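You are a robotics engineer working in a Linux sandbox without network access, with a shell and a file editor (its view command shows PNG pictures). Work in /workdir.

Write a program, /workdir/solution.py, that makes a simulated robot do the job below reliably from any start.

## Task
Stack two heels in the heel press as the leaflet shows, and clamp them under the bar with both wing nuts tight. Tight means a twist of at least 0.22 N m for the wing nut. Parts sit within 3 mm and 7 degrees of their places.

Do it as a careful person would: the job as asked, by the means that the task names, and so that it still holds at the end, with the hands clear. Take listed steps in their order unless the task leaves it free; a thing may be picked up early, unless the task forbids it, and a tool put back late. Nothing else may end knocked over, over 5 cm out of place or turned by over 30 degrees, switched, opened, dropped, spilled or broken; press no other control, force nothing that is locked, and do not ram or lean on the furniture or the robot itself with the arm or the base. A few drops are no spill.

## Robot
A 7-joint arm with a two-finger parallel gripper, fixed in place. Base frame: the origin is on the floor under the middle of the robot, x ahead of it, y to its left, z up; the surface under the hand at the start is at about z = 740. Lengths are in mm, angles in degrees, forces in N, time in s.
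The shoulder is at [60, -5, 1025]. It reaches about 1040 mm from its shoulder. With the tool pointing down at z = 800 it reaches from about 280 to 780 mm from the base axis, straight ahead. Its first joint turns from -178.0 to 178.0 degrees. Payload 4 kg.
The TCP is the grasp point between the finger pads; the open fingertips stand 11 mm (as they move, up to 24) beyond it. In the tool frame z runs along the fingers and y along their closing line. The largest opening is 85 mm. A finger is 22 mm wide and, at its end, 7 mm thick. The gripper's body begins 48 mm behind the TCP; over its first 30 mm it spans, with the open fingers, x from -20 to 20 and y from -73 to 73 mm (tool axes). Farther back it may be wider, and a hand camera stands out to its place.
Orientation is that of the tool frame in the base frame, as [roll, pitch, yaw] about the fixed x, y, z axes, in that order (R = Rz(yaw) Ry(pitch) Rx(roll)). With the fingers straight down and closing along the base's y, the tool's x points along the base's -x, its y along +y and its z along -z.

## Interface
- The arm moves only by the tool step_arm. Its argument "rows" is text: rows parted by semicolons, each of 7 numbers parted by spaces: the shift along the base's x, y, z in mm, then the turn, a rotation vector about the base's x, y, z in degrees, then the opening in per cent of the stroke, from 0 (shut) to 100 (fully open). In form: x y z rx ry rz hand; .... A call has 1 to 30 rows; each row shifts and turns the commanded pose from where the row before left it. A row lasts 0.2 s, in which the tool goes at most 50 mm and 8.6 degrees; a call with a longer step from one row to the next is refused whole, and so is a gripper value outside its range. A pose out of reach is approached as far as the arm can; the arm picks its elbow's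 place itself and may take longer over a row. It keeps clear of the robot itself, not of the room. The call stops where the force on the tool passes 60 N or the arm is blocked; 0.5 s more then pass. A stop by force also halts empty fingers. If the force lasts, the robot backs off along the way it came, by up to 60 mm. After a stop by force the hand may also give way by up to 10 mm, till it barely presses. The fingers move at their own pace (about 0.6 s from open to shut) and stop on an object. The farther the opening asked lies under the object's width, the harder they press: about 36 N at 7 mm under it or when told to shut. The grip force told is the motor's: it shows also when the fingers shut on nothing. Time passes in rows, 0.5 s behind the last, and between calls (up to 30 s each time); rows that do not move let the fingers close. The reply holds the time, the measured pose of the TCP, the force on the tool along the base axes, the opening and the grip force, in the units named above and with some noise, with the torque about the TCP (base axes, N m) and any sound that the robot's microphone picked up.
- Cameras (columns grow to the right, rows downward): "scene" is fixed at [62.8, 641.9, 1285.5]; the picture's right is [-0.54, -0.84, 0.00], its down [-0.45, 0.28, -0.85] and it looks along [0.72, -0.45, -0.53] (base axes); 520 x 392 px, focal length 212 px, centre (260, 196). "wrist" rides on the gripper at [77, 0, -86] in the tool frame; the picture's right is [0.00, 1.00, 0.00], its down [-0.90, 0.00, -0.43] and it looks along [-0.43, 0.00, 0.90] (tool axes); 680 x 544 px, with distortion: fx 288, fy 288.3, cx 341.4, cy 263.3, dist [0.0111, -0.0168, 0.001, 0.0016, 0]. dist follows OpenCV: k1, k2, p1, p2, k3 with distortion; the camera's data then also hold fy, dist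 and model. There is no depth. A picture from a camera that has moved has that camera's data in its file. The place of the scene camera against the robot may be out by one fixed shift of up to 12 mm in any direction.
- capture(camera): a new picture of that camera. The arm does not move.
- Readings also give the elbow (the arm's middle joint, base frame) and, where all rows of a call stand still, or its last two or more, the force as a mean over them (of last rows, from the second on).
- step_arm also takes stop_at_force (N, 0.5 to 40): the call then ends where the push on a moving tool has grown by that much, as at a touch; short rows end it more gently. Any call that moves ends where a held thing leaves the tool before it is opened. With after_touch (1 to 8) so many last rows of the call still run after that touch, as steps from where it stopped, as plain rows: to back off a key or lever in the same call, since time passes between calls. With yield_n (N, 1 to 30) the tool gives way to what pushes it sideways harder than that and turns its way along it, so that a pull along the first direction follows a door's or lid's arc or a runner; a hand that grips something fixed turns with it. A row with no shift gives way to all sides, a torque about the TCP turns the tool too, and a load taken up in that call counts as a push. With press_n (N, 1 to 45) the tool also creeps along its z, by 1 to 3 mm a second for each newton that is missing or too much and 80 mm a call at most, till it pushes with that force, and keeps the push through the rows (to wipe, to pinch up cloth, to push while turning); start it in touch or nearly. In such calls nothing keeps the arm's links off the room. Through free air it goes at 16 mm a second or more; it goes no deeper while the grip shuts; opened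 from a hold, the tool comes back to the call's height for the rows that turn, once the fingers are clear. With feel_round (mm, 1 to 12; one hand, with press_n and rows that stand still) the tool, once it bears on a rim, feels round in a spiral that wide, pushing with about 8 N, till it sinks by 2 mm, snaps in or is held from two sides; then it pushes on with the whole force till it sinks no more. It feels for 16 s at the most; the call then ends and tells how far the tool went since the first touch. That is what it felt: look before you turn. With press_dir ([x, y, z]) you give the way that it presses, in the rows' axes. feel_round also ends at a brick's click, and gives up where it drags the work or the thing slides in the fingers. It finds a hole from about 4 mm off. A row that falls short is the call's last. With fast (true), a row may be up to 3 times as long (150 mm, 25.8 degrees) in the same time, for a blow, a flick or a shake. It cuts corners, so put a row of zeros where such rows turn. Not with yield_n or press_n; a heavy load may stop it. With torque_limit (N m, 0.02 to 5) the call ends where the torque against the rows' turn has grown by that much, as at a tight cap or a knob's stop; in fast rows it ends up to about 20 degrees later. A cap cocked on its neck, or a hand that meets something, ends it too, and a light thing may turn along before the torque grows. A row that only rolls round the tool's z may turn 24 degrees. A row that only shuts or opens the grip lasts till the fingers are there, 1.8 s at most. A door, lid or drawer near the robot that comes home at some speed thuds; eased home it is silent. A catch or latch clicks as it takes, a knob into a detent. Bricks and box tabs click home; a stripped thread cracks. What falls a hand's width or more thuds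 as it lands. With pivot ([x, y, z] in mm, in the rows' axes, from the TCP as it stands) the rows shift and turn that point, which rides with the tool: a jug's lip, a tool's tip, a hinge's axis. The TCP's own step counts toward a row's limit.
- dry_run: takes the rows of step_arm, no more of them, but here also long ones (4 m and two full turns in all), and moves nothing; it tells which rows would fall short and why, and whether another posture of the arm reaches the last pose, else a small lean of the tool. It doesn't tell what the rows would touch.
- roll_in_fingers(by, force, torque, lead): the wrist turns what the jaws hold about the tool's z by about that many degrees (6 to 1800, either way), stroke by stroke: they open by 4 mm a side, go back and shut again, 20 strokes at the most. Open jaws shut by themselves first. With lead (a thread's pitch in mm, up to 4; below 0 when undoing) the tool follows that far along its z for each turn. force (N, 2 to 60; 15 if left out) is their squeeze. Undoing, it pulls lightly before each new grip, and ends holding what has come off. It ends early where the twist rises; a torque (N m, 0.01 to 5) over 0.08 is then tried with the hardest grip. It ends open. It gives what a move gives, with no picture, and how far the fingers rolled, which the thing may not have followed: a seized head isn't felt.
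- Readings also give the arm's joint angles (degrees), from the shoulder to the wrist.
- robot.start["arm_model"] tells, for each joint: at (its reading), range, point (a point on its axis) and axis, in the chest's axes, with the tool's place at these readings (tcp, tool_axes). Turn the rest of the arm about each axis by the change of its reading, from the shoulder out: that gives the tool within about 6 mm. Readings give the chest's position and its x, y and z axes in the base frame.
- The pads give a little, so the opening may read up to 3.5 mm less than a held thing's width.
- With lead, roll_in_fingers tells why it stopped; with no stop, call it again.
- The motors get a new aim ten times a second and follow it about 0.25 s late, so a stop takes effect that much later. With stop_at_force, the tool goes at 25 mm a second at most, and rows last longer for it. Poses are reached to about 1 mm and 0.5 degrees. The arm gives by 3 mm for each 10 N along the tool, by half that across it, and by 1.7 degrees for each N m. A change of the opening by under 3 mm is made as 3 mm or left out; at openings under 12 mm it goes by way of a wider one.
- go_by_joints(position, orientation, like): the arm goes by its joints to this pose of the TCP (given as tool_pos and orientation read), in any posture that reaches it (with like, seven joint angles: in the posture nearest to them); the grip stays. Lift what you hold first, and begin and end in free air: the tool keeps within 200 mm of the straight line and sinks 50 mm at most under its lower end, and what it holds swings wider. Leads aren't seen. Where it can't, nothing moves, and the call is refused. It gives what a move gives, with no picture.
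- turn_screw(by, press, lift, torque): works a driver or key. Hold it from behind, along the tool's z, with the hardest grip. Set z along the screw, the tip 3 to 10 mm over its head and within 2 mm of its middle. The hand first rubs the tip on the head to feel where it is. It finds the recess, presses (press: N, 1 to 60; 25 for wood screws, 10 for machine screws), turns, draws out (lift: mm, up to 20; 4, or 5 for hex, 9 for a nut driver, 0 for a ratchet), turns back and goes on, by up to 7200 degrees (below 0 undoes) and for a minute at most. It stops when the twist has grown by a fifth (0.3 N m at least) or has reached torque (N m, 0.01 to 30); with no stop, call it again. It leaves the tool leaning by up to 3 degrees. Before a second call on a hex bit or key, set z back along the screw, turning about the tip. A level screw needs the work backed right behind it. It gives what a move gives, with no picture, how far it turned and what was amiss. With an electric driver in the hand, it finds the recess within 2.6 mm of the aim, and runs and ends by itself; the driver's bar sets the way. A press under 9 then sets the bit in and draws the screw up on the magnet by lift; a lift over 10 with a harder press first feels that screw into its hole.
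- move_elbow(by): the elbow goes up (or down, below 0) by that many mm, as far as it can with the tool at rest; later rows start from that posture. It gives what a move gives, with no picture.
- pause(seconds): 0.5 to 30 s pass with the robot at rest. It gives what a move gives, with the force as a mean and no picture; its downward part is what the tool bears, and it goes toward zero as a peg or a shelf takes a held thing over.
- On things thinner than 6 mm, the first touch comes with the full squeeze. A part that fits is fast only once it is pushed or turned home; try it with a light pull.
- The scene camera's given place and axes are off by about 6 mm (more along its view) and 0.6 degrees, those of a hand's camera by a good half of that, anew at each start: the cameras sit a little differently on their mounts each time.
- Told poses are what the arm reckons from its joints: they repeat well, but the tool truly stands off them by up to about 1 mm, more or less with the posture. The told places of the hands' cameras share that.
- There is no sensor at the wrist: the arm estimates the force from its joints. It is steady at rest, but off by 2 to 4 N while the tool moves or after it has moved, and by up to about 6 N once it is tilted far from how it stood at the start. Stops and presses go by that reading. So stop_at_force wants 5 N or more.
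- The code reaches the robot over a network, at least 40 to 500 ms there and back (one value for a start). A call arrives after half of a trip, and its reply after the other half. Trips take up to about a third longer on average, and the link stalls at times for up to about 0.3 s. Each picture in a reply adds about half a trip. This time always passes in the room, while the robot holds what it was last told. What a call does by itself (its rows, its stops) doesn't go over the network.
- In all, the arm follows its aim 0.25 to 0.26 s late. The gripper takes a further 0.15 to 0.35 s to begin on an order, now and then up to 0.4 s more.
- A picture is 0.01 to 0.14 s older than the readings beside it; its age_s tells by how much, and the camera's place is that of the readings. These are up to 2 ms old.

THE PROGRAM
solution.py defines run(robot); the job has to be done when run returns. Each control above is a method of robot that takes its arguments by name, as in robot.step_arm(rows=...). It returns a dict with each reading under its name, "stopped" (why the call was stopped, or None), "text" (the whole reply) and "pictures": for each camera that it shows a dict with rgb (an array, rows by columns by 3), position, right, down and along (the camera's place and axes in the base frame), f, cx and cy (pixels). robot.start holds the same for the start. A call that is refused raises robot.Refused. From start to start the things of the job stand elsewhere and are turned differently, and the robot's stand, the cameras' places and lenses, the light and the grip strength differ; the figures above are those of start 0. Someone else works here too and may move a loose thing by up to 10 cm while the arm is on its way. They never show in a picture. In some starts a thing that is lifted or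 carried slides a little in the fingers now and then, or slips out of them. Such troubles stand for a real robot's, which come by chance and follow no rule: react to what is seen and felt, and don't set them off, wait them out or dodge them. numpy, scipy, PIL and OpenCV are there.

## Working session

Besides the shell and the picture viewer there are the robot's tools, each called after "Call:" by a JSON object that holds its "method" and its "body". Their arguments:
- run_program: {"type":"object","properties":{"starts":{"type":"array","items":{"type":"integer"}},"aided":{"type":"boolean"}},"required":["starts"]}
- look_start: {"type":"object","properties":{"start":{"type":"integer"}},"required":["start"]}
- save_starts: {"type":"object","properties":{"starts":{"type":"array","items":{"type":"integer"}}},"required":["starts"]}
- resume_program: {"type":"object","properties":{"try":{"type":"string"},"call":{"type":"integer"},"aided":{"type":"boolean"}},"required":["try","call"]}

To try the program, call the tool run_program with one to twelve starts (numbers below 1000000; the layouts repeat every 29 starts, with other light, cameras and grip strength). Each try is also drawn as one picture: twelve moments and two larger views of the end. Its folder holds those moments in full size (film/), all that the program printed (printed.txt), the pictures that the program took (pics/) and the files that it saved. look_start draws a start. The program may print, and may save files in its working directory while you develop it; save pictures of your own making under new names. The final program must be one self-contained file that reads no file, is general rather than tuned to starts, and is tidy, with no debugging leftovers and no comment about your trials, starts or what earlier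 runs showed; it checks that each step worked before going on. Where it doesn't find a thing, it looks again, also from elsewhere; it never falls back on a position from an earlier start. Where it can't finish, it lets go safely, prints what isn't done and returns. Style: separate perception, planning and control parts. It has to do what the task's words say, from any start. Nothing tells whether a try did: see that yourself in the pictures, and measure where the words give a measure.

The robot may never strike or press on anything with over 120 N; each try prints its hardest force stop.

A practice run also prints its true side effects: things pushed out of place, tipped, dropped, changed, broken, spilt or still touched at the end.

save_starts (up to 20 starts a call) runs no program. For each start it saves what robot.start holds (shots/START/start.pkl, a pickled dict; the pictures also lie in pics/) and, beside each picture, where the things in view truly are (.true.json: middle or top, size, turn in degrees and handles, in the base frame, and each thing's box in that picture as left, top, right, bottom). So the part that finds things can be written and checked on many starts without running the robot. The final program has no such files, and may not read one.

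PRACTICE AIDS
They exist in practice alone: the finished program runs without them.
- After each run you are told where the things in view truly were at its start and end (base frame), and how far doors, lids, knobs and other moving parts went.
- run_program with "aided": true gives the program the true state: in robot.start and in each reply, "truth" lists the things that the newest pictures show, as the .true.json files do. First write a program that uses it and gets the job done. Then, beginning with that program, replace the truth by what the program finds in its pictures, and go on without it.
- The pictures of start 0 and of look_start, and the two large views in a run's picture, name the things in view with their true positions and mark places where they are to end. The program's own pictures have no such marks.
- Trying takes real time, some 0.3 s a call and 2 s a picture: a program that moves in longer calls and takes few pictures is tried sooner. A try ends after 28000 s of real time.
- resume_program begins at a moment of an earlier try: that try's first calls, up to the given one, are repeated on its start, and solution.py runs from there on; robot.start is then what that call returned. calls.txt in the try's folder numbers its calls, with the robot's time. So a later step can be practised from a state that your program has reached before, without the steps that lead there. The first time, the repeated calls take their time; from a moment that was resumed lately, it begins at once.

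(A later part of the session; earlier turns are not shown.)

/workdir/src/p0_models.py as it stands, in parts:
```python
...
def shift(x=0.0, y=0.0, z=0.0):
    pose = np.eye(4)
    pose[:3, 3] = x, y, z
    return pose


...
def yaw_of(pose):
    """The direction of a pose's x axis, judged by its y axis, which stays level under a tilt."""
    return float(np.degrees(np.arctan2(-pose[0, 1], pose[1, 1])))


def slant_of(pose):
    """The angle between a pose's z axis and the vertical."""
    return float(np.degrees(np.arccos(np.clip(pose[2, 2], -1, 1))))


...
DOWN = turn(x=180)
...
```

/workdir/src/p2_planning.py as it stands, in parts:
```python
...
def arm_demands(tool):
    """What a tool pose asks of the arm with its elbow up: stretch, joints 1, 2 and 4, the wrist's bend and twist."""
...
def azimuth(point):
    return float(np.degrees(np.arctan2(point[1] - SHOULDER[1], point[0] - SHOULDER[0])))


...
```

```bash
cd /workdir; cat src/p4*.py | head -290
```

```text
# ======================================================================================
# The job
# ======================================================================================

# Places to look down on, about the press.
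OVERVIEW = ((0, 330), (0, -330), (110, 0))
SEARCH = ((0, 0), (-130, -200), (-130, 200), (120, 250), (-120, 450), (120, -250), (-120, -450))

# Tool poses for calibrating the camera: x, y and z about the press, heading and tilt.
CALIBRATION = ((-60, 0, 200, 0, 0), (-60, 0, 110, 0, 0), (-70, 0, 130, 0, 25),
               (-25, 30, 150, -80, 0), (-25, -30, 150, 80, 0), (-30, 0, 130, 135, 0))

# The twist (N m) at which a wing nut is left: well over the 0.22 asked for, since the arm reads it only roughly.
TIGHT_TORQUE = 0.65

# What ends a step: trouble that was seen or felt, or a picture from which no pose can be worked out.
SETBACKS = (Trouble, ValueError, IndexError, cv2.error)


@dataclass
class Load:
    """A part in the fingers: its pinch, its reckoned and its last seen pose in the tool frame, and its rest."""
    part: Part
    pinch: Pinch
    held: np.ndarray
    seen: np.ndarray
    rest: np.ndarray

    def tool_for(self, pose):
        return pose @ inverse(self.held)


class Job:
    """Finds the things, brings each part to its place and checks it there."""

    def __init__(self, robot):
        self.robot, self.arm = robot, Arm(robot)
        self.scene = self.load = None
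        self.top_grain = 0.0

    # ---- Looking around ----

    def find_press(self):
        """Look where the first picture shows something like the press, then all along the bench."""
        arm = self.arm
        first = View(self.robot.start["pictures"]["wrist"], arm.pose, arm.opening, arm.mount)
        places = [pose[:3, 3] for pose in plate_candidates(first)[:2]]
        places += [apply(level(*SHOULDER[:2], 0, angle), (560, 0, 0)) for angle in (0, 35, -35, 70, -70)]
        arm.move(at_height(arm.aim, max(arm.aim[2, 3], ROAMING_Z + 30)))
        for place in places:
            arm.swing_to(overlook(place))
            view = arm.look()
            for guess in plate_candidates(view)[:3]:
                fit = fit_press(view, guess)
                if fit.support > 0.6 and fit.seen > 0.7:
                    return fit.pose, view
        raise Trouble("the heel press was not found")

    def view_over(self, press, x, y):
        """The view from high over a place beside the press."""
        self.arm.move(at_height(self.arm.aim, ROAMING_Z), 45)
        self.arm.move(overlook(apply(press, (x, y, 0)), yaw_of(press)), 45)
        return self.arm.look()

    def get_bearings(self):
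        """Find the press, the leaflet and the parts, and calibrate the camera on the press."""
        arm = self.arm
        press, view = self.find_press()
        views, close = [view] + [self.view_over(press, x, y) for x, y in OVERVIEW], []
        for x, y, z, heading, tilt in CALIBRATION:
            pose = tool_pose(apply(press, (x, y, z)), yaw_of(press) + heading, tilt)
            if reachable(pose, slack=14):
                arm.move(pose, 45)
                close.append(arm.look())
        arm.mount, press = calibrate(close, press)
        for view in views:
            view.remount(arm.mount)
        leaflet = find_leaflet(views, press)
        for x, y in SEARCH:
            if leaflet is None:
                views.append(self.view_over(press, x, y))
                leaflet = find_leaflet(views[-3:], press)
        self.scene = Scene(press, leaflet)
        for view in views + close:
            self.note_parts(view)
        self.search(())
        for part in self.scene.loose:
            part.tracked = True
        return True

    def look_from(self, pose):
        """The view from a pose, or None if the hand cannot get there."""
        route = self.route_to(pose)
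        if route is None:
            return None
        try:
            self.arm.travel(route)
        except Trouble as trouble:
            print(f"Trouble: {trouble}.")
            return None
        return self.arm.look()

    def note_parts(self, view):
        """Add the missing parts that a view shows lying free; returns the colours and places of those that do not."""
        scene, doubtful = self.scene, []

        def allowed(point):
            return scene.in_sight(view.eye, point, on_bench=True) and all(
                np.linalg.norm(point - part.middle) > 18 for part in scene.loose)

        colours = {kind.colour for kind in scene.missing()}
        for part in find_parts(view, [kind for kind in KINDS if kind.colour in colours], allowed, scene.floor):
            if not scene.lies_free(part):
                doubtful.append((part.kind.colour, part.middle))
            elif part.kind in scene.missing():
                scene.add(part)
        return doubtful

    def check_parts(self, view, place):
        """Update the loose parts about a place that a view should show, and forget those that it does not."""
        scene = self.scene
        for part in list(scene.loose):
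            if np.linalg.norm(part.middle[:2] - place[:2]) < 200 and view.sees(apply(part.pose, part.kind.hull)).all():
                pose = None if part.askew else find_again(view, part, scene.floor)
                if pose is None:
                    scene.loose.remove(part)
                else:
                    part.pose = pose

    def look_around(self, point):
        """Close views of a place from several sides."""
        return list(filter(None, map(self.look_from, viewpoints(self.scene, point))))

    def inspect(self, colour, point):
        """Look closely for a missing part of a colour, however it lies; it may even have fallen into its place."""
        scene = self.scene
        kinds = [kind for kind in scene.missing() if kind.colour == colour]
        views = self.look_around(point) if kinds else []
        if len(views) < 2:
            return
        if scene.due.kind in kinds and scene.due.kind is not NUT and is_in_place(views, scene.due):
            scene.placed.append(scene.due)
            return
        part = find_fallen(views, kinds, point, scene.known, scene.floor)
        if part is not None:
            scene.add(part)

    def search(self, points):
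        """Look down on a first point, then on further ones and all over the bench until all parts are accounted for.

        If none is missing at first, something may have been moved. Last of all, the press is looked at closely.
        """
        scene, inspected = self.scene, []
        complete = not scene.missing()
        places = [apply(scene.press, (x, y, 0)) for x, y in SEARCH + OVERVIEW]
        for index, place in enumerate([*points, *places]):
            if not scene.missing() and (index or not points):
                return
            view = self.look_from(overlook(place))
            if view is None:
                continue
            if complete:
                self.check_parts(view, place)
            suspects = self.note_parts(view)
            for kind in scene.missing():
                marks = [point for point in stains(view, kind.colour, scene.known, scene.floor)
                         if scene.in_sight(view.eye, point, on_bench=False)]
                marks.sort(key=lambda point: np.linalg.norm(point[:2] - place[:2]))
                if kind is BAR and index <= len(points):
                    marks = [place]
                suspects += [(kind.colour, point) for point in marks[:2]]
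            for colour, point in suspects:
                if all(colour != other or np.linalg.norm(point[:2] - done[:2]) > 30 for other, done in inspected):
                    inspected.append((colour, point))
                    self.inspect(colour, point)
        for kind, side in STEPS:
            if kind in scene.missing():
                self.inspect(kind.colour, scene.place_of(kind, side)[:3, 3])

    # ---- Handling parts ----

    def route_to(self, goal):
        carried = None if self.load is None else apply(self.load.held, self.load.part.kind.hull)
        return plan_route(self.scene, self.arm.aim, goal, self.arm.opening, carried)

    def go_over(self, goal):
        """Travel to above a tool pose."""
        route = self.route_to(goal)
        if route is None:
            raise Trouble("no clear way was found for the hand")
        self.arm.travel(route)

    def rise(self):
        arm = self.arm
        if arm.aim[2, 3] < self.scene.travel_z - 5:
            first = between(arm.aim, raised(arm.aim, 5), 2.5)
            arm.travel(first + between(first[-1], at_height(arm.aim, self.scene.travel_z), 20))

    def right_wrist(self):
        """A wrist that has flipped over comes back when the elbow is raised with the hand stretched out."""
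        heading = azimuth(self.scene.press[:3, 3])
        point = apply(level(*SHOULDER[:2], 0, heading), (580, 0, self.scene.travel_z + 70))
        self.go_over(tool_pose(point, heading, 55))
        self.arm.raise_elbow()
        self.arm.move(tool_pose(point, heading))

    def measure(self, grip):
        """Look closely at a resting part from above a grip, and also from other sides if that is not enough.

        One view is never enough for a nut, whose ways of resting look alike from above.
        """
        arm, scene, part = self.arm, self.scene, grip.part
        arm.work_fingers(grip.opening)
        self.go_over(hover_for(scene, grip.tool))
        view = arm.look()
        pose = None if part.kind is NUT else find_again(view, part, scene.floor)
        if pose is not None:
            part.pose = pose
            part.flipped = part.kind is TIP and is_flipped(view, part)
        else:
            views, others = [view] + self.look_around(part.middle), [each for each in scene.known if each is not part]
            found = find_fallen(views, [part.kind], part.middle, others, scene.floor, expected=True)
            if found is None:
                scene.loose.remove(part)
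                raise Trouble(f"the {part.kind.name} is not where it was seen")
            vars(part).update(vars(found))
        if part.kind in LIFTS and not part.askew:
            self.check_grain(view, part)

    def check_grain(self, view, part):
        """All lifts are laid out with the same grain on top; one that was lost and shows another has turned over."""
        grain = grain_of(view, part)
        part.flipped = not part.tracked and grains_differ(grain, self.top_grain)
        if not part.flipped:
            self.top_grain = self.top_grain + grain

    def take(self, grip):
        """Grip a part and lift it."""
        arm, scene, part, tool = self.arm, self.scene, grip.part, grip.tool
        arm.work_fingers(grip.opening)
        self.go_over(backed(tool, 20))
        arm.move(backed(tool, 20))
        if arm.feel(tool, 8) > 2.5:
            raise Trouble(f"the fingers met something beside the {part.kind.name}")
        arm.work_fingers(0 if grip.pinch.rough else max(0, grip.pinch.width - 9))
        if not (1.5 if grip.pinch.rough else grip.pinch.width - 5) < arm.opening < grip.pinch.width + 3:
            raise Trouble(f"the fingers did not shut on the {part.kind.name} as they should")
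        held = inverse(arm.pose) @ part.pose
        held = shift(y=-apply(held, grip.pinch.point)[1]) @ held
        self.load = Load(part, grip.pinch, held, held, grip.rest)
        scene.loose.remove(part)
        self.rise()

    def drag(self, grip):
        """Press the shut fingertips on a part, draw it along the bench and look where it has got to."""
        arm, part = self.arm, grip.part
        arm.work_fingers(0)
        self.go_over(grip.tool)
        arm.move(raised(grip.tool, 15))
        if not 0.5 < arm.feel(raised(grip.tool, -10), 6, 1.0) < 20:
            raise Trouble(f"the fingertips did not come down on the {part.kind.name}")
        arm.lean(-4.5)
        arm.feel(shift(*grip.way) @ arm.aim, 15, 3.0)
        self.rise()
        self.scene.loose.remove(part)
        self.search([part.middle + grip.way])

    def see_load(self):
        """Check that the part has not slid in the fingers; returns whether it was made out there.

        A heel's layer was measured better on the bench than it can be in the hand.
        """
        load, view = self.load, self.arm.look()
        fit = fit_held(view, load.part.kind, view.tool @ load.held, load.pinch)
        seen, pinch = inverse(view.tool) @ fit.pose, shift(*load.pinch.point)
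        moves = [difference(before @ pinch, seen @ pinch) for before in (load.held, load.seen)]
        if any(np.linalg.norm(move[:3]) > 2.4 or np.linalg.norm(move[3:]) > 4 for move in moves):
            load.held = shift(z=3) @ load.held
            raise Trouble(f"the {load.part.kind.name} has slid in the fingers")
        if fit.support > 0.6:
            load.seen = seen
            load.held = load.held if load.part.kind in LAYERS else seen
        return fit.support > 0.45

    def carry_over(self, place):
        """Bring the held part over a place; returns the tool's pose for putting it there."""
        self.go_over(self.load.tool_for(place))
        if not self.see_load():
```

```bash
cd /workdir; cat src/p4*.py | tail -n +291
```

```text
            raise Trouble(f"the {self.load.part.kind.name} was not made out in the fingers")
        return self.load.tool_for(place)

    def let_go(self, opening):
        """Open the fingers and draw them back."""
        arm, self.load = self.arm, None
        arm.work_fingers(opening)
        if abs(arm.aim[2, 1]) > 0.2:
            arm.move(backed(arm.aim, 30), 5)
        self.rise()

    def lower_load(self, pose):
        """Bring the held part down on the bench; returns whether it met nothing on the way.

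        In a rough pinch, it may hang lower than it lay.
        """
        tool, sag = self.load.tool_for(pose), 18 * self.load.pinch.rough
        self.go_over(tool)
        self.arm.move(raised(tool, 22 + sag))
        return self.arm.feel(raised(tool, -6), 6, 1.5) < 12 + sag

    def set_down(self):
        """Set the held part down at a free spot of the bench; if it drops over there, look how it has come to lie.

        Where there is no such spot, or no way to it, it goes back to where it came from.
        """
        scene, load, taken = self.scene, self.load, []
        for _ in range(3):
            plan = plan_set_down(scene, load.part, load.held, load.pinch.width, load.rest, taken)
            if plan is None or self.route_to(load.tool_for(plan[0])) is None:
                break
            pose, opening = plan
            if self.lower_load(pose):
                self.let_go(opening)
                part = replace(load.part, pose=pose)
                if part.askew or load.pinch.rough or (part.kind is not NUT and slant_of(pose) > 1):
                    self.search([part.middle])
                else:
                    scene.add(part)
                return
            taken.append(pose[:3, 3])
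            self.rise()
        self.lower_load(load.part.pose)
        self.let_go(load.pinch.width + 6)
        raise Trouble(f"no free spot was found for the {load.part.kind.name}")

    def seat(self, place):
        """Lower the held part over the pins or studs into its place, and check it there."""
        arm, scene, load = self.arm, self.scene, self.load
        kind = load.part.kind
        if kind is BAR:
            place = min((place, place @ turn(z=180)), key=lambda pose: strain(load.tool_for(pose)))
        entry = scene.press[2, 3] + (STUD_HEIGHT if kind is BAR else PIN_HEIGHT) - place[2, 3]
        for aside in (0, 1.3, -1.3):
            tool = self.carry_over(place) @ shift(aside)
            arm.move(raised(tool, entry + 5))
            if arm.feel(raised(tool, -6), 10, 2.0) - 6 < 2.3:
                break
            self.rise()
        else:
            raise Trouble(f"the {kind.name} did not go down into its place")
        self.let_go(load.pinch.width + 10)
        if not is_in_place([arm.look()], scene.due):
            raise Trouble(f"the {kind.name} is not seen in its place")
        scene.placed.append(scene.due)

    def check_heels(self):
        """Before the bar covers them, see that both tips are still on their pins."""
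        scene = self.scene
        views = self.look_around(scene.press[:3, 3])
        for part in [part for part in scene.placed if part.kind is TIP]:
            if views and not is_in_place(views, part):
                scene.placed.remove(part)
        if TIP in scene.missing():
            raise Trouble("a heel tip is no longer in its place")

    # ---- The wing nuts ----

    def start_nut(self, stud):
        """Set the held nut on a stud, give it half a turn and try it with a light pull."""
        arm, load = self.arm, self.load
        place = min((stud @ turn(z=yaw) for yaw in range(0, 360, 5)),
                    key=lambda pose: abs(twist_of(load.tool_for(pose)) - 50))
        for _ in range(3):
            tool = self.carry_over(place)
            arm.move(raised(tool, 5))
            arm.feel(raised(tool, -8), 6, 0.7)
            arm.lean(-3.5)
            arm.twist([screwed(arm.aim, stud, angle) for angle in np.linspace(7.5, 180, 24)], 0.45)
            height = arm.pose[2, 3]
            arm.lean(6.5)
            if arm.pose[2, 3] - height < 1.0:
                arm.lean(height - arm.aim[2, 3])
                pose = level(*stud[:2, 3], stud[2, 3] - CAUGHT_DEPTH, yaw_of(arm.pose @ load.held))
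                self.scene.placed.append(Part(NUT, pose))
                self.load = None
                arm.work_fingers(NUT.SPAN + 12)
                self.rise()
                return
            self.rise()
        raise Trouble("the wing nut did not catch on its stud")

    def grip_hub(self, nut):
        """Take a nut on its stud by the hub, coming round clockwise so that the wrist's friction is taken up."""
        arm, tool = self.arm, hub_grip(nut.pose)
        lead_in = screwed(tool, nut.pose, -5)
        arm.work_fingers(NUT.SPAN + 12)
        if distance(arm.aim, tool) > 10:
            self.rise()
            self.go_over(lead_in)
            arm.move(raised(lead_in, 20))
            if arm.feel(lead_in, 8) > 2.5:
                raise Trouble("the fingers met something beside a wing nut")
            arm.move(tool)
        else:
            back = twist_of(lead_in) - twist_of(arm.aim)
            arm.travel(between(arm.aim, lead_in, laps=round((back - wrap(back)) / 360)) + [tool])
        arm.work_fingers(2 * NUT.RADIUS - 9)
        if not -4 < arm.opening - 2 * NUT.RADIUS < 6:
            nut.pose = nut.pose @ turn(z=-50)
            raise Trouble("the fingers did not shut on a wing nut's hub")
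        return tool

    def turn_nut(self, nut, angle, pace, slip=0.0):
        """Screw a nut down by one stroke, at so many degrees a row; returns whether it came up tight.

        A stiff nut lags behind the fingers, so it is reckoned to have turned less by the slip.
        """
        arm, tool = self.arm, self.grip_hub(nut)
        angles = np.arange(pace, min(angle, twist_of(tool) + 140) + 0.1, pace)
        tight = arm.twist([screwed(tool, nut.pose, each) for each in angles], TIGHT_TORQUE)
        turned = (yaw_of(tool) - yaw_of(arm.pose) + 90) % 360 - 90
        nut.pose = screwed(nut.pose, nut.pose, turned - slip)
        arm.work_fingers(NUT.SPAN + 12)
        return tight

    def tighten(self):
        """Run both nuts down near the bar and tighten them by turns, so that it stays level; then try each again."""
        nuts = [part for part in reversed(self.scene.placed) if part.kind is NUT]
        bar_top = self.scene.place_of(BAR, 0)[2, 3] + BAR.thickness
        for nut in nuts:
            while nut.pose[2, 3] > bar_top + 0.3:
                if self.turn_nut(nut, 180, 7.5):
                    break
        for _ in range(2):
            slack = nuts[::-1]
            for _ in range(20):
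                slack = [nut for nut in slack if not self.turn_nut(nut, 90, 3.0, slip=10)]
            if slack:
                raise Trouble("a wing nut turns without getting tight")
        if any(nut.pose[2, 3] > bar_top + 0.8 for nut in nuts):
            raise Trouble("a wing nut has stuck above the bar")
        return True

    # ---- The steps ----

    def advance(self, kind, place):
        """Bring a part of a kind one move nearer to its place."""
        scene = self.scene
        if self.arm.wrist_flipped:
            self.right_wrist()
        grip, family = next_grip(scene, kind)
        if kind is BAR and family is onward_grips:
            self.check_heels()
        scene.failures.append(grip.manner)
        if not grip.part.askew:
            part = grip.part
            self.measure(grip)
            scene.failures.pop()
            grip, family = next_grip(scene, kind)
            if grip.part is not part:
                return
            scene.failures.append(grip.manner)
        if family is dragging_grips:
            self.drag(grip)
            return
        self.take(grip)
        if family is onward_grips and not grip.part.wrong_way_up:
            self.see_load()
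            (self.start_nut if kind is NUT else self.seat)(place)
        else:
            self.set_down()
        scene.failures.clear()

    def work_toward(self, kind, side):
        """Make the next move on the way to one of the leaflet's steps; returns whether that step is done."""
        scene = self.scene
        if not scene.is_done(kind, side):
            self.advance(scene.due.kind, scene.due.pose)
        return scene.is_done(kind, side)

    def get_clear(self):
        """Lift the hand clear of everything and put down what it still holds."""
        arm = self.arm
        arm.settle()
        if not arm.holds_something:
            self.load = None
        if self.load is None:
            arm.work_fingers(min(STROKE, max(arm.asked, arm.opening + 8)))
        self.rise()
        if self.load is not None:
            self.set_down()

    def recover(self):
        """Get clear and look again where the trouble was."""
        if self.scene is not None:
            places = [self.arm.pose[:3, 3].copy()] + ([] if self.load is None else [self.load.part.middle])
            self.get_clear()
            self.search(places)

    def persist(self, step, tries):
        """Repeat a step until it reports that it is done; recover after each trouble, unless it just keeps coming."""
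        troubles = []
        for _ in range(tries):
            try:
                if troubles:
                    self.recover()
                if step():
                    return
                troubles.clear()
            except SETBACKS as trouble:
                print(f"Trouble: {trouble}.")
                troubles.append(str(trouble))
                if troubles[-6:] == troubles[-1:] * 6:
                    break
        raise Trouble("the step could not be done")

    def do(self):
        """Work through the job; returns the names of the steps that are not done."""
        try:
            self.persist(self.get_bearings, 3)
            for step in STEPS:
                self.persist(functools.partial(self.work_toward, *step), 24)
            self.persist(self.tighten, 5)
        except Trouble:
            return [f"fit the {kind.name}" + ("" if kind is BAR else (" on the left", " on the right")[side])
                    for kind, side in STEPS if self.scene is None or not self.scene.is_done(kind, side)
                    ] + ["tighten the wing nuts"]
        return []

    def withdraw(self):
        """Leave the hand empty and high above the bench; what it cannot take to a free spot goes straight down."""
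        if self.scene is None:
            return
        try:
            self.get_clear()
        except SETBACKS as trouble:
            print(f"Trouble: {trouble}.")
            if self.load is not None:
                self.arm.feel(at_height(self.arm.aim, self.scene.floor), 6)
                self.let_go(self.load.pinch.width + 6)
        self.go_over(overlook(self.scene.press[:3, 3]))


def run(robot):
    job = Job(robot)
    left = job.do()
    try:
        job.withdraw()
    except SETBACKS as trouble:
        print(f"Trouble: {trouble}.")
    print(f"Not done: {'; '.join(left)}." if left else "Both heels are clamped, and both wing nuts are tight.")
```

```bash
cd /workdir; ls runs | tail -20; cat dev/hooks.py | head -150; cat dev/t_gap.py | head -40; head -c 1500 runs/053_start23/joints.txt
```

```text
049_start222
050_start222
050_start234
050_start236
050_start243
050_start249
050_start251
051_start1009
051_start20
051_start21
051_start22
051_start23
051_start24
051_start25
051_start26
051_start27
051_start28
052_start23
053_start23
053_start3

# ---- dev hooks ----
import pickle,time,traceback,os
np.set_printoptions(precision=2,suppress=True,linewidth=200)
JL=open('joints.txt','w'); LOG=open('log.txt','w'); CALLS=[0]; T0=time.time()
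def log(*a): print('[%d]'%CALLS[0],*a,file=LOG,flush=True)
class Proxy:
    def __init__(s,r): s.r=r; s.start=r.start; s.Refused=r.Refused
    def __getattr__(s,n):
        f=getattr(s.r,n)
        def g(**k):
            CALLS[0]+=1; rep=f(**k)
            if n!='capture': print(CALLS[0],n,rep['tool_pos'],rep['orientation'],rep['joint angles'],rep['elbow'],rep['gripper_width'],rep['clock'],file=JL,flush=True)
            if n=='capture': LASTPIC[0]=rep['pictures'][k['camera']]; TRUTH[0]=rep.get('truth')
            elif rep.get('stopped') or k.get('stop_at_force') or k.get('torque_limit') or k.get('press_n'):
                log('  ',' '.join('%s=%s'%(a[:6],b) for a,b in k.items() if a!='rows'),'pos',rep['tool_pos'],'F',rep['wrist_force'],'T',rep['ft_torque'],'w',rep['gripper_width'],(rep.get('stopped') or '').replace('the force on the tool changed by as much as was asked','touch').split('; the commanded')[0][:120])
            for line in rep.get('text','').split('\n'):
                if any(w in line for w in ('sound','heard','thud','crack','click','microphone')): log('   SOUND',line)
            return rep
        return g
LASTPIC=[None]; TRUTH=[None]
def overlay(view,model,pose,name,half=None):
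    e=model(apply(inverse(pose),view.eye)); P=apply(pose,e.points); px=view.project(P); vis=view.sees(P)
    c=(px.min(0)+px.max(0))/2; h=half or max(50,(px.max(0)-px.min(0)).max()/2+25); k=200/h
    M=np.array([[k,0,200-k*c[0]],[0,k,200-k*c[1]]])
    im=cv2.warpAffine((view.rgb*130).clip(0,255).astype(np.uint8)[...,::-1].copy(),M,(400,400),flags=cv2.INTER_CUBIC)
    for q,v in zip(px,vis): cv2.circle(im,tuple(np.round((k*(q-c)+200)*16).astype(int)),12,(0,255,0) if v else (255,0,255),-1,cv2.LINE_AA,4)
    os.makedirs('ov',exist_ok=True); cv2.imwrite('ov/%03d_%s.png'%(CALLS[0],name),im)
_look=Arm.look
def look(self):
    v=_look(self); v.saved=(LASTPIC[0],v.tool.copy(),self.opening,self.mount.copy()); return v
Arm.look=look
def keep(view,name,**k):
    os.makedirs('fits',exist_ok=True); pickle.dump(dict(view=view.saved,**k),open('fits/%03d_%s.pkl'%(CALLS[0],name),'wb'))
_fit_held=fit_held
def fit_held(view,kind,expected,pinch,*a):
    f=_fit_held(view,kind,expected,pinch,*a); T=inverse(view.tool)
    log('held',kind.name,'sup %.2f seen %.2f'%(f.support,f.seen),'moved',difference(T@expected@shift(*pinch.point),T@f.pose@shift(*pinch.point)),'w',view.opening)
    overlay(view,kind.edges,f.pose,'held'); keep(view,'held',kind=kind.name,expected=expected,pinch=vars(pinch),pose=f.pose); return f
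class _P(pickle.Pickler):
    def persistent_id(s,o): return o.name if any(o is k for k in KINDS) else None
    def reducer_override(s,o):
        if type(o).__name__ in ('Scene','Part','Load','Pinch','Screwing') : return (dict,(),None,None,iter([('__c',type(o).__name__)]+list(vars(o).items())))
        return NotImplemented
class _U(pickle.Unpickler):
    def persistent_load(s,n): return {k.name:k for k in KINDS}[n]
def _revive(o,memo):
    if isinstance(o,dict) and '__c' in o:
        if id(o) not in memo:
            c=globals()[o['__c']]; r=memo[id(o)]=c.__new__(c); r.__dict__.update({k:_revive(v,memo) for k,v in o.items() if k!='__c'})
        return memo[id(o)]
    if isinstance(o,dict): return {k:_revive(v,memo) for k,v in o.items()}
    if isinstance(o,list): return [_revive(v,memo) for v in o]
    return o
def dump_scene(job):
    os.makedirs('state',exist_ok=True)
    _P(open('state/%d.pkl'%CALLS[0],'wb')).dump(dict(job={k:v for k,v in vars(job).items() if k not in('robot','arm')},arm={k:v for k,v in vars(job.arm).items() if k not in('robot','reply')}))
def load_scene(job,path):
    d=_revive(_U(open(path,'rb')).load(),{}); job.__dict__.update(d['job']); job.arm.__dict__.update(d['arm'])
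    CALLS[0]=int(os.path.basename(path)[:-4])
def _wrap(name,before=None,after=None):
    f=getattr(Job,name)
    def g(self,*a,**k):
        if before: before(self,*a,**k)
        try: r=f(self,*a,**k)
        except Trouble as e: log('TROUBLE in',name,e); raise
        except Exception: log('BUG',traceback.format_exc()); raise
        if after: after(self,r,*a,**k)
        return r
    setattr(Job,name,g)
_wrap('advance',lambda j,k,s:(log('=== advance',k.name,len(j.scene.placed),'clock',j.arm.reply['clock'],'real %.0f'%(time.time()-T0),'joints',j.arm.joints.round()),dump_scene(j)))
_wrap('take',lambda j,g:log('take',g.part.kind.name,g.part.middle,'slant %.0f'%slant_of(g.part.pose),'tilt',g.tilt,'roll %.0f'%np.degrees(np.arcsin(g.tool[2,1])),'askew'*g.part.askew,'flipped'*g.part.flipped,'pinch',round(g.pinch.yaw),round(g.pinch.width,1),'open',round(g.opening,1)))
_wrap('drag',lambda j,g:log('DRAG',g.part.kind.name,g.part.middle,'askew'*g.part.askew,'tilt',g.tilt,'way',g.way))
_wrap('search',lambda j,p:log('search',np.round(p),'missing',[k.name for k in j.scene.missing()]),lambda j,r,*a:log('parts',' '.join('%s%s'%(p.kind.name.split()[0],p.middle[:2].round().astype(int).tolist()) for p in j.scene.loose)))
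_wrap('recover',lambda j:(log('RECOVER',j.arm.opening,j.arm.asked,j.load is not None),dump_scene(j)))
_wrap('set_down',lambda j:(dump_scene(j),log('set down slant %.0f'%slant_of(j.load.rest),'tool slant %.0f'%(180-slant_of(j.load.tool_for(j.load.rest))))))
_wrap('get_bearings'); _wrap('right_wrist',lambda j:log('UNFLIP')); _wrap('start_nut',lambda j,r:dump_scene(j)); _wrap('tighten',lambda j:(log('=== tighten'),dump_scene(j)),lambda j,r:dump_scene(j))
_wrap('turn_nut',None,lambda j,r,n,*a,**k:log('turn',[m is n for m in j.scene.placed].index(True)-11,a,'z %.2f'%n.pose[2,3],r))
_find_again=find_again
def find_again(view,part,*a):
    r=_find_again(view,part,*a); kind=part.kind; who=traceback.extract_stack(limit=2)[0].name
    if who=='measure' or r is None:
        log('rest',who,kind.name,'GONE %s'%part.middle if r is None else 'moved %s'%difference(part.pose@shift(*kind.middle),r@shift(*kind.middle)))
        overlay(view,kind.edges,part.pose if r is None else r,'rest'); keep(view,'rest',kind=kind.name,expected=part.pose,pose=r)
    return r
_fit_stacked=fit_stacked
def fit_stacked(views,part):
    f=_fit_stacked(views,part); kind=part.kind; view=views[0]
    log('stacked' if len(views)==1 else 'inspect-inplace',kind.name,'sup %.2f seen %.2f'%(f.support,f.seen),'moved',difference(part.pose,f.pose))
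    overlay(view,kind.edges,f.pose,'stack'); keep(view,'stack',kind=kind.name,expected=part.pose,pose=f.pose); return f
_note=Job.note_parts
def note_parts(self,view):
    r=_note(self,view); VIEWS.append(view.saved); pickle.dump(VIEWS,open('views.pkl','wb')); return r
Job.note_parts=note_parts; VIEWS=[]
_ff=find_fallen
def find_fallen(views,kinds,near,known,floor,**k):
    p=_ff(views,kinds,near,known,floor,**k)
    log('inspect',kinds[0].name,np.round(near),len(views),p and (p.middle,'slant %.0f'%slant_of(p.pose),'askew'*p.askew,'flipped'*p.flipped))
    _P(open('fits/%03d_fallen.pk'%CALLS[0],'wb')).dump(dict(views=[v.saved for v in views],kinds=kinds,near=near,known=known,floor=floor,part=p,truth=TRUTH[0]))
    if p: overlay(views[0],p.kind.edges_askew,p.pose,'fallen')
    return p
os.makedirs('fits',exist_ok=True)
_run=run
def resumed(robot,path):
    robot=Proxy(robot); st=dict(robot.start); st['pictures']=pickle.load(open('/workdir/shots/0/start.pkl','rb'))['pictures']; robot.start=st
    job=Job(robot); load_scene(job,path); return job
def run(robot):
    try: _run(Proxy(robot))
    except Exception: log(traceback.format_exc()); print(traceback.format_exc()[-500:])
import sys,re; sys.argv=sys.argv[:1]
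exec(open('/workdir/dev/t_leaflet.py').read())
def poses(r):
    for l in open(r+'/joints.txt'):
        v=re.findall(r'\[([^\]]*)\]',l); p,o,j,e=[np.array(eval(x)) for x in v[:4]]
        T=shift(*p); T[:3,:3]=Rotation.from_euler('xyz',o,degrees=True).as_matrix()
        yield int(l.split()[0]),T,float(l.split()[-2]),j,e
al,ac=(g.ravel() for g in np.meshgrid(np.linspace(0,2,140),np.linspace(-210,210,106)))
LP=np.c_[np.interp(al,(0,1,2),LEAFLET_PROFILE[0]),ac,np.interp(al,(0,1,2),LEAFLET_PROFILE[1])]
def gap(T,w,P):
    B=hand_boxes(round(w)); L=apply(inverse(T),P); L=L[(np.abs(L[:,0]-25)<160)&(np.abs(L[:,1])<160)]
    if not len(L): return 99,-1,None
    g=np.linalg.norm(np.maximum(B[:,0]-L[:,None],L[:,None]-B[:,1]).clip(0),axis=2); i,k=np.unravel_index(g.argmin(),g.shape); return g.min(),k,L[i]
1 step_arm [432.6, 127.5, 1110.6] [179.9, 0.0, 180.0] [-20.0, 17.6, -53.9, 81.0, 14.1, 88.3, 147.1] [171.9, -49.1, 1427.0] 85.3 1.7
2 go_by_joints [308.4, 398.4, 1080.1] [-179.9, -17.8, 57.9] [56.4, 9.3, -1.7, 92.7, 0.2, 60.2, -0.1] [101.9, 53.1, 1439.9] 85.3 9.9
4 step_arm [308.5, 398.3, 1080.0] [-179.9, -17.8, 57.9] [56.3, 9.3, -1.7, 92.7, 0.2, 60.2, -0.1] [102.0, 53.9, 1440.1] 85.3 11.7
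5 step_arm [11.0, 683.7, 1080.0] [179.8, -18.1, 45.7] [99.9, 50.3, -3.5, 25.0, 17.8, 94.4, -53.2] [10.1, 319.9, 1293.9] 85.3 14.8
7 step_arm [11.2, 683.7, 1080.1] [179.8, -18.1, 45.7] [99.9, 50.2, -3.5, 25.1, 17.8, 94.3, -53.2] [10.0, 319.1, 1294.1] 85.3 16.3
8 step_arm [479.9, 233.8, 1079.6] [179.8, -18.2, 45.3] [35.0, 10.9, 12.2, 91.1, -9.9, 61.6, 25.3] [129.2, 41.9, 1438.0] 85.3 20.5
10 step_arm [479.7, 234.1, 1079.8] [179.7, -18.2, 45.3] [35.1, 10.9, 12.2, 91.1, -9.9, 61.6, 25.2] [129.2, 41.9, 1438.0] 85.3 22.0
11 step_arm [323.0, 544.6, 1080.7] [179.8, -18.2, 45.2] [70.6, 28.5, 5.3, 65.2, 4.4, 69.5, -22.2] [132.0, 188.0, 1394.1] 85.3 24.6
13 step_arm [252.6, 473.9, 958.0] [179.9, -0.2, 45.1] [68.9, 31.3, 1.7, 80.5, -0.8, 68.1, -22.1] [144.0, 202.0, 1384.0] 85.3 26.7
15 step_arm [252.4, 473.7, 867.4] [179.9, -0.2, 45.0] [68.6, 37.3, 1.2, 88.2, -0.6, 54.4, -22.2] [158.1, 234.8, 1360.0] 85.3 28.6
17 step_arm [245.2, 466.5, 887.5] [-179.7, -25.0, 44.9] [87.9, 25.4, 16.3, 114.5, 14.7, 19.5, -42.3] [72.1, 182.2, 1403.9] 85.3 30.6
19 step_arm [256.2, 520.2, 907.1] [-179.9, -0.1, -34.8] [83.9,
```

```bash
cd /workdir; cat > /tmp/q3.py <<'E'
import re,glob,numpy as np,sys
from scipy.spatial.transform import Rotation
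exec(open('/workdir/src/p0_models.py').read()); 
src=open('/workdir/src/p2_planning.py').read(); exec(src)
def poses(r):
    for l in open(r+'/joints.txt'):
        v=re.findall(r'\[([^\]]*)\]',l); p,o,j,e=[np.array(eval(x)) for x in v[:4]]
        T=shift(*p); T[:3,:3]=Rotation.from_euler('xyz',o,degrees=True).as_matrix()
        yield int(l.split()[0]),T,float(l.split()[-2]),j,e
if __name__=='__main__':
  for r in sorted(glob.glob('runs/04[4-9]_*')+glob.glob('runs/05*')):
    try: P=list(poses(r))[2:]
    except Exception: continue
    q3=np.array([p[3][2] for p in P]); q2=np.array([p[3][1] for p in P]); sp=np.array([arm_demands(p[1])[0] for p in P]); ez=np.array([p[4][2] for p in P])
    fs=open(r+'/printed.txt').read().count('fell short')
    print(r[5:],'max|q3| %.0f'%abs(q3).max(),'n>60 %d n>90 %d'%((abs(q3)>60).sum(),(abs(q3)>90).sum()),'minq2 %.0f'%q2.min(),'minspan %.0f'%sp.min(),'minelbow %.0f'%ez.min(),'short',fs)
E
python3 /tmp/q3.py
```

```text
044_start145 max|q3| 73 n>60 12 n>90 0 minq2 2 minspan 302 minelbow 1027 short 0
044_start146 max|q3| 134 n>60 161 n>90 21 minq2 -11 minspan 295 minelbow 1139 short 4
044_start148 max|q3| 70 n>60 4 n>90 0 minq2 -0 minspan 312 minelbow 1050 short 0
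044_start156 max|q3| 78 n>60 17 n>90 0 minq2 2 minspan 304 minelbow 993 short 0
044_start159 max|q3| 54 n>60 0 n>90 0 minq2 -20 minspan 309 minelbow 1158 short 0
044_start161 max|q3| 102 n>60 133 n>90 4 minq2 3 minspan 310 minelbow 1059 short 0
044_start163 max|q3| 98 n>60 7 n>90 1 minq2 -6 minspan 308 minelbow 1031 short 0
044_start33 max|q3| 66 n>60 3 n>90 0 minq2 0 minspan 301 minelbow 1083 short 0
045_start147 max|q3| 104 n>60 165 n>90 9 minq2 5 minspan 306 minelbow 1094 short 0
045_start150 max|q3| 67 n>60 3 n>90 0 minq2 -0 minspan 297 minelbow 1107 short 0
045_start153 max|q3| 70 n>60 5 n>90 0 minq2 1 minspan 305 minelbow 1012 short 0
045_start154 max|q3| 97 n>60 134 n>90 2 minq2 2 minspan 298 minelbow 1057 short 0
045_start155 max|q3| 100 n>60 148 n>90 3 minq2 -2 minspan 298 minelbow 1054 short 0
045_start159 max|q3| 67 n>60 8 n>90 0 minq2 2 minspan 305 minelbow 1026 short 0
045_start160 max|q3| 73 n>60 7 n>90 0 minq2 -5 minspan 307 minelbow 1026 short 0
045_start164 max|q3| 65 n>60 7 n>90 0 minq2 -19 minspan 300 minelbow 1058 short 0
046_start164 max|q3| 64 n>60 4 n>90 0 minq2 0 minspan 305 minelbow 1072 short 0
046_start174 max|q3| 70 n>60 7 n>90 0 minq2 -13 minspan 295 minelbow 1145 short 0
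046_start175 max|q3| 68 n>60 5 n>90 0 minq2 -1 minspan 316 minelbow 1085 short 0
046_start178 max|q3| 71 n>60 13 n>90 0 minq2 -19 minspan 298 minelbow 1002 short 0
046_start181 max|q3| 64 n>60 4 n>90 0 minq2 -1 minspan 311 minelbow 1053 short 0
046_start183 max|q3| 69 n>60 6 n>90 0 minq2 3 minspan 310 minelbow 1026 short 0
046_start186 max|q3| 99 n>60 149 n>90 4 minq2 7 minspan 296 minelbow 1144 short 0
046_start188 max|q3| 59 n>60 0 n>90 0 minq2 2 minspan 318 minelbow 1162 short 0
046_start190 max|q3| 73 n>60 7 n>90 0 minq2 -1 minspan 311 minelbow 1027 short 0
046_start192 max|q3| 65 n>60 38 n>90 0 minq2 1 minspan 312 minelbow 1087 short 0
047_start164 max|q3| 54 n>60 0 n>90 0 minq2 1 minspan 307 minelbow 1100 short 0
047_start174 max|q3| 97 n>60 106 n>90 1 minq2 4 minspan 300 minelbow 1099 short 0
047_start176 max|q3| 41 n>60 0 n>90 0 minq2 2 minspan 359 minelbow 1170 short 0
047_start177 max|q3| 73 n>60 8 n>90 0 minq2 3 minspan 307 minelbow 1028 short 0
047_start179 max|q3| 69 n>60 10 n>90 0 minq2 3 minspan 296 minelbow 1057 short 0
047_start184 max|q3| 64 n>60 11 n>90 0 minq2 -12 minspan 303 minelbow 1126 short 0
047_start187 max|q3| 57 n>60 0 n>90 0 minq2 4 minspan 308 minelbow 1100 short 0
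047_start189 max|q3| 64 n>60 2 n>90 0 minq2 4 minspan 317 minelbow 1074 short 0
048_start176 max|q3| 60 n>60 2 n>90 0 minq2 -3 minspan 308 minelbow 1153 short 0
048_start177 max|q3| 71 n>60 11 n>90 0 minq2 -3 minspan 298 minelbow 1041 short 0
048_start180 max|q3| 73 n>60 5 n>90 0 minq2 4 minspan 304 minelbow 1026 short 0
048_start182 max|q3| 66 n>60 6 n>90 0 minq2 1 minspan 301 minelbow 1045 short 0
048_start185 max|q3| 72 n>60 6 n>90 0 minq2 -1 minspan 301 minelbow 1025 short 0
048_start191 max|q3| 32 n>60 0 n>90 0 minq2 -18 minspan 395 minelbow 1151 short 0
048_start193 max|q3| 55 n>60 0 n>90 0 minq2 5 minspan 310 minelbow 1101 short 0
048_start204 max|q3| 97 n>60 159 n>90 5 minq2 3 minspan 304 minelbow 1090 short 0
049_start191 max|q3| 145 n>60 196 n>90 195 minq2 -70 minspan 297 minelbow 1133 short 0
049_start205 max|q3| 95 n>60 132 n>90 2 minq2 5 minspan 308 minelbow 924 short 0
049_start206 max|q3| 69 n>60 24 n>90 0 minq2 3 minspan 309 minelbow 1019 short 0
049_start209 max|q3| 99 n>60 120 n>90 1 minq2 -2 minspan 296 minelbow 1066 short 0
049_start213 max|q3| 66 n>60 3 n>90 0 minq2 -2 minspan 299 minelbow 1050 short 0
049_start216 max|q3| 64 n>60 3 n>90 0 minq2 2 minspan 305 minelbow 1079 short 0
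049_start220 max|q3| 72 n>60 6 n>90 0 minq2 -2 minspan 297 minelbow 1042 short 0
049_start222 max|q3| 68 n>60 2 n>90 0 minq2 -8 minspan 302 minelbow 1035 short 0
050_start222 max|q3| 66 n>60 2 n>90 0 minq2 -10 minspan 314 minelbow 1047 short 0
050_start234 max|q3| 70 n>60 5 n>90 0 minq2 3 minspan 307 minelbow 1014 short 0
050_start236 max|q3| 67 n>60 2 n>90 0 minq2 -20 minspan 305 minelbow 1028 short 0
050_start243 max|q3| 56 n>60 0 n>90 0 minq2 8 minspan 338 minelbow 1117 short 0
050_start249 max|q3| 141 n>60 193 n>90 191 minq2 -71 minspan 297 minelbow 1136 short 0
050_start251 max|q3| 64 n>60 2 n>90 0 minq2 -6 minspan 313 minelbow 1088 short 0
052_start23 max|q3| 76 n>60 11 n>90 0 minq2 2 minspan 301 minelbow 1134 short 0
053_start23 max|q3| 145 n>60 382 n>90 90 minq2 -11 minspan 296 minelbow 1128 short 29
053_start3 max|q3| 47 n>60 0 n>90 0 minq2 6 minspan 349 minelbow 1200 short 0
```

```bash
cd /workdir; cat > /tmp/q3b.py <<'E'
import sys
a=sys.argv[1:]; __name__='x'
exec(open('/tmp/q3.py').read())
r='runs/'+a[0]; lo,hi=int(a[1]),int(a[2])
for n,T,w,j,e in poses(r):
    if lo<=n<=hi:
        d=arm_demands(T); print(n,T[:3,3].round().astype(int),'az %.0f head %.0f tilt %.0f'%(azimuth(T[:3,3]),yaw_of(T@DOWN),180-slant_of(T)),'span %.0f q1 %.0f q2 %.0f'%d[:3],j.round().astype(int),e.round().astype(int))
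E
python3 - <<'E'
__name__='x'
exec(open('/tmp/q3.py').read())
for r in ['053_start23','044_start146','049_start191','050_start249','044_start161','049_start205']:
    P=list(poses('runs/'+r)); prev=0; out=[]
    for n,T,w,j,e in P[2:]:
        b=int(abs(j[2])>60)+int(abs(j[2])>90)
        if b!=prev: out.append((n,int(j[2])))
        prev=b
    print(r,out[:30])
E
grep -n "TROUBLE\|fell" runs/053_start23/log.txt | head
```

```text
053_start23 [(105, -61), (108, -57), (110, -60), (112, -52), (131, -65), (132, -44), (135, -64), (137, -40), (145, -62), (158, -93), (160, -63), (166, -134), (192, -80), (196, -98), (198, -78), (222, -94), (224, -75), (226, -120), (228, -85), (234, -92), (236, -76), (244, -58), (246, -72), (250, -93), (252, -83), (256, -97), (258, -76), (266, -90), (268, -87), (283, -90)]
044_start146 [(210, -86), (213, -54), (229, -73), (237, -43), (243, -70), (245, -58), (247, -64), (259, -31), (264, -87), (266, -58), (274, -70), (286, -90), (288, -77), (292, -58), (295, -62), (308, -90), (310, -72), (316, -59), (318, -66), (326, -91), (328, -59), (334, -66), (336, -59), (338, -71), (356, -94), (358, -72), (372, -58), (376, -61), (378, -52), (380, -64)]
049_start191 [(319, -77), (321, -112)]
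050_start249 [(324, -69), (328, -106)]
044_start161 [(221, 67), (222, 59), (225, 66), (226, -5), (504, -67), (510, -97), (512, -87), (514, -50), (520, -72), (525, -32), (537, -68), (539, -31), (541, -69), (543, -31), (545, -69), (547, -30), (549, -70), (551, -30), (553, -69), (555, -31), (557, -70), (559, -32), (563, -60), (564, -58), (569, -72), (571, -36), (573, -73), (575, -35), (577, -71), (579, -35)]
049_start205 [(336, -60), (342, -94), (344, -84), (346, -54), (352, -71), (357, -34), (363, -64), (365, -59), (367, -64), (375, -57), (378, -63), (379, -57), (388, -66), (394, -54), (399, -82), (414, -47), (420, -68), (425, -26), (437, -64), (439, -24), (441, -64), (443, -25), (445, -64), (447, -25), (449, -65), (451, -26), (453, -65), (455, -26), (457, -64), (459, -26)]
46:[117] TROUBLE in take the fingers did not shut on the medium heel lift as they should
47:[117] TROUBLE in advance the fingers did not shut on the medium heel lift as they should
65:[145] TROUBLE in advance the arm did not get through (stopped in row 18: the held thing left the tool; the commanded pose is now the measured one)
75:[187] TROUBLE in advance the arm did not get through (it fell short)
118:[333] TROUBLE in advance no medium heel lift was found
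147:[443] TROUBLE in advance no medium heel lift was found
176:[556] TROUBLE in advance no medium heel lift was found
209:[688] TROUBLE in advance no medium heel lift was found
240:[805] TROUBLE in advance no medium heel lift was found
271:[922] TROUBLE in advance no medium heel lift was found
```

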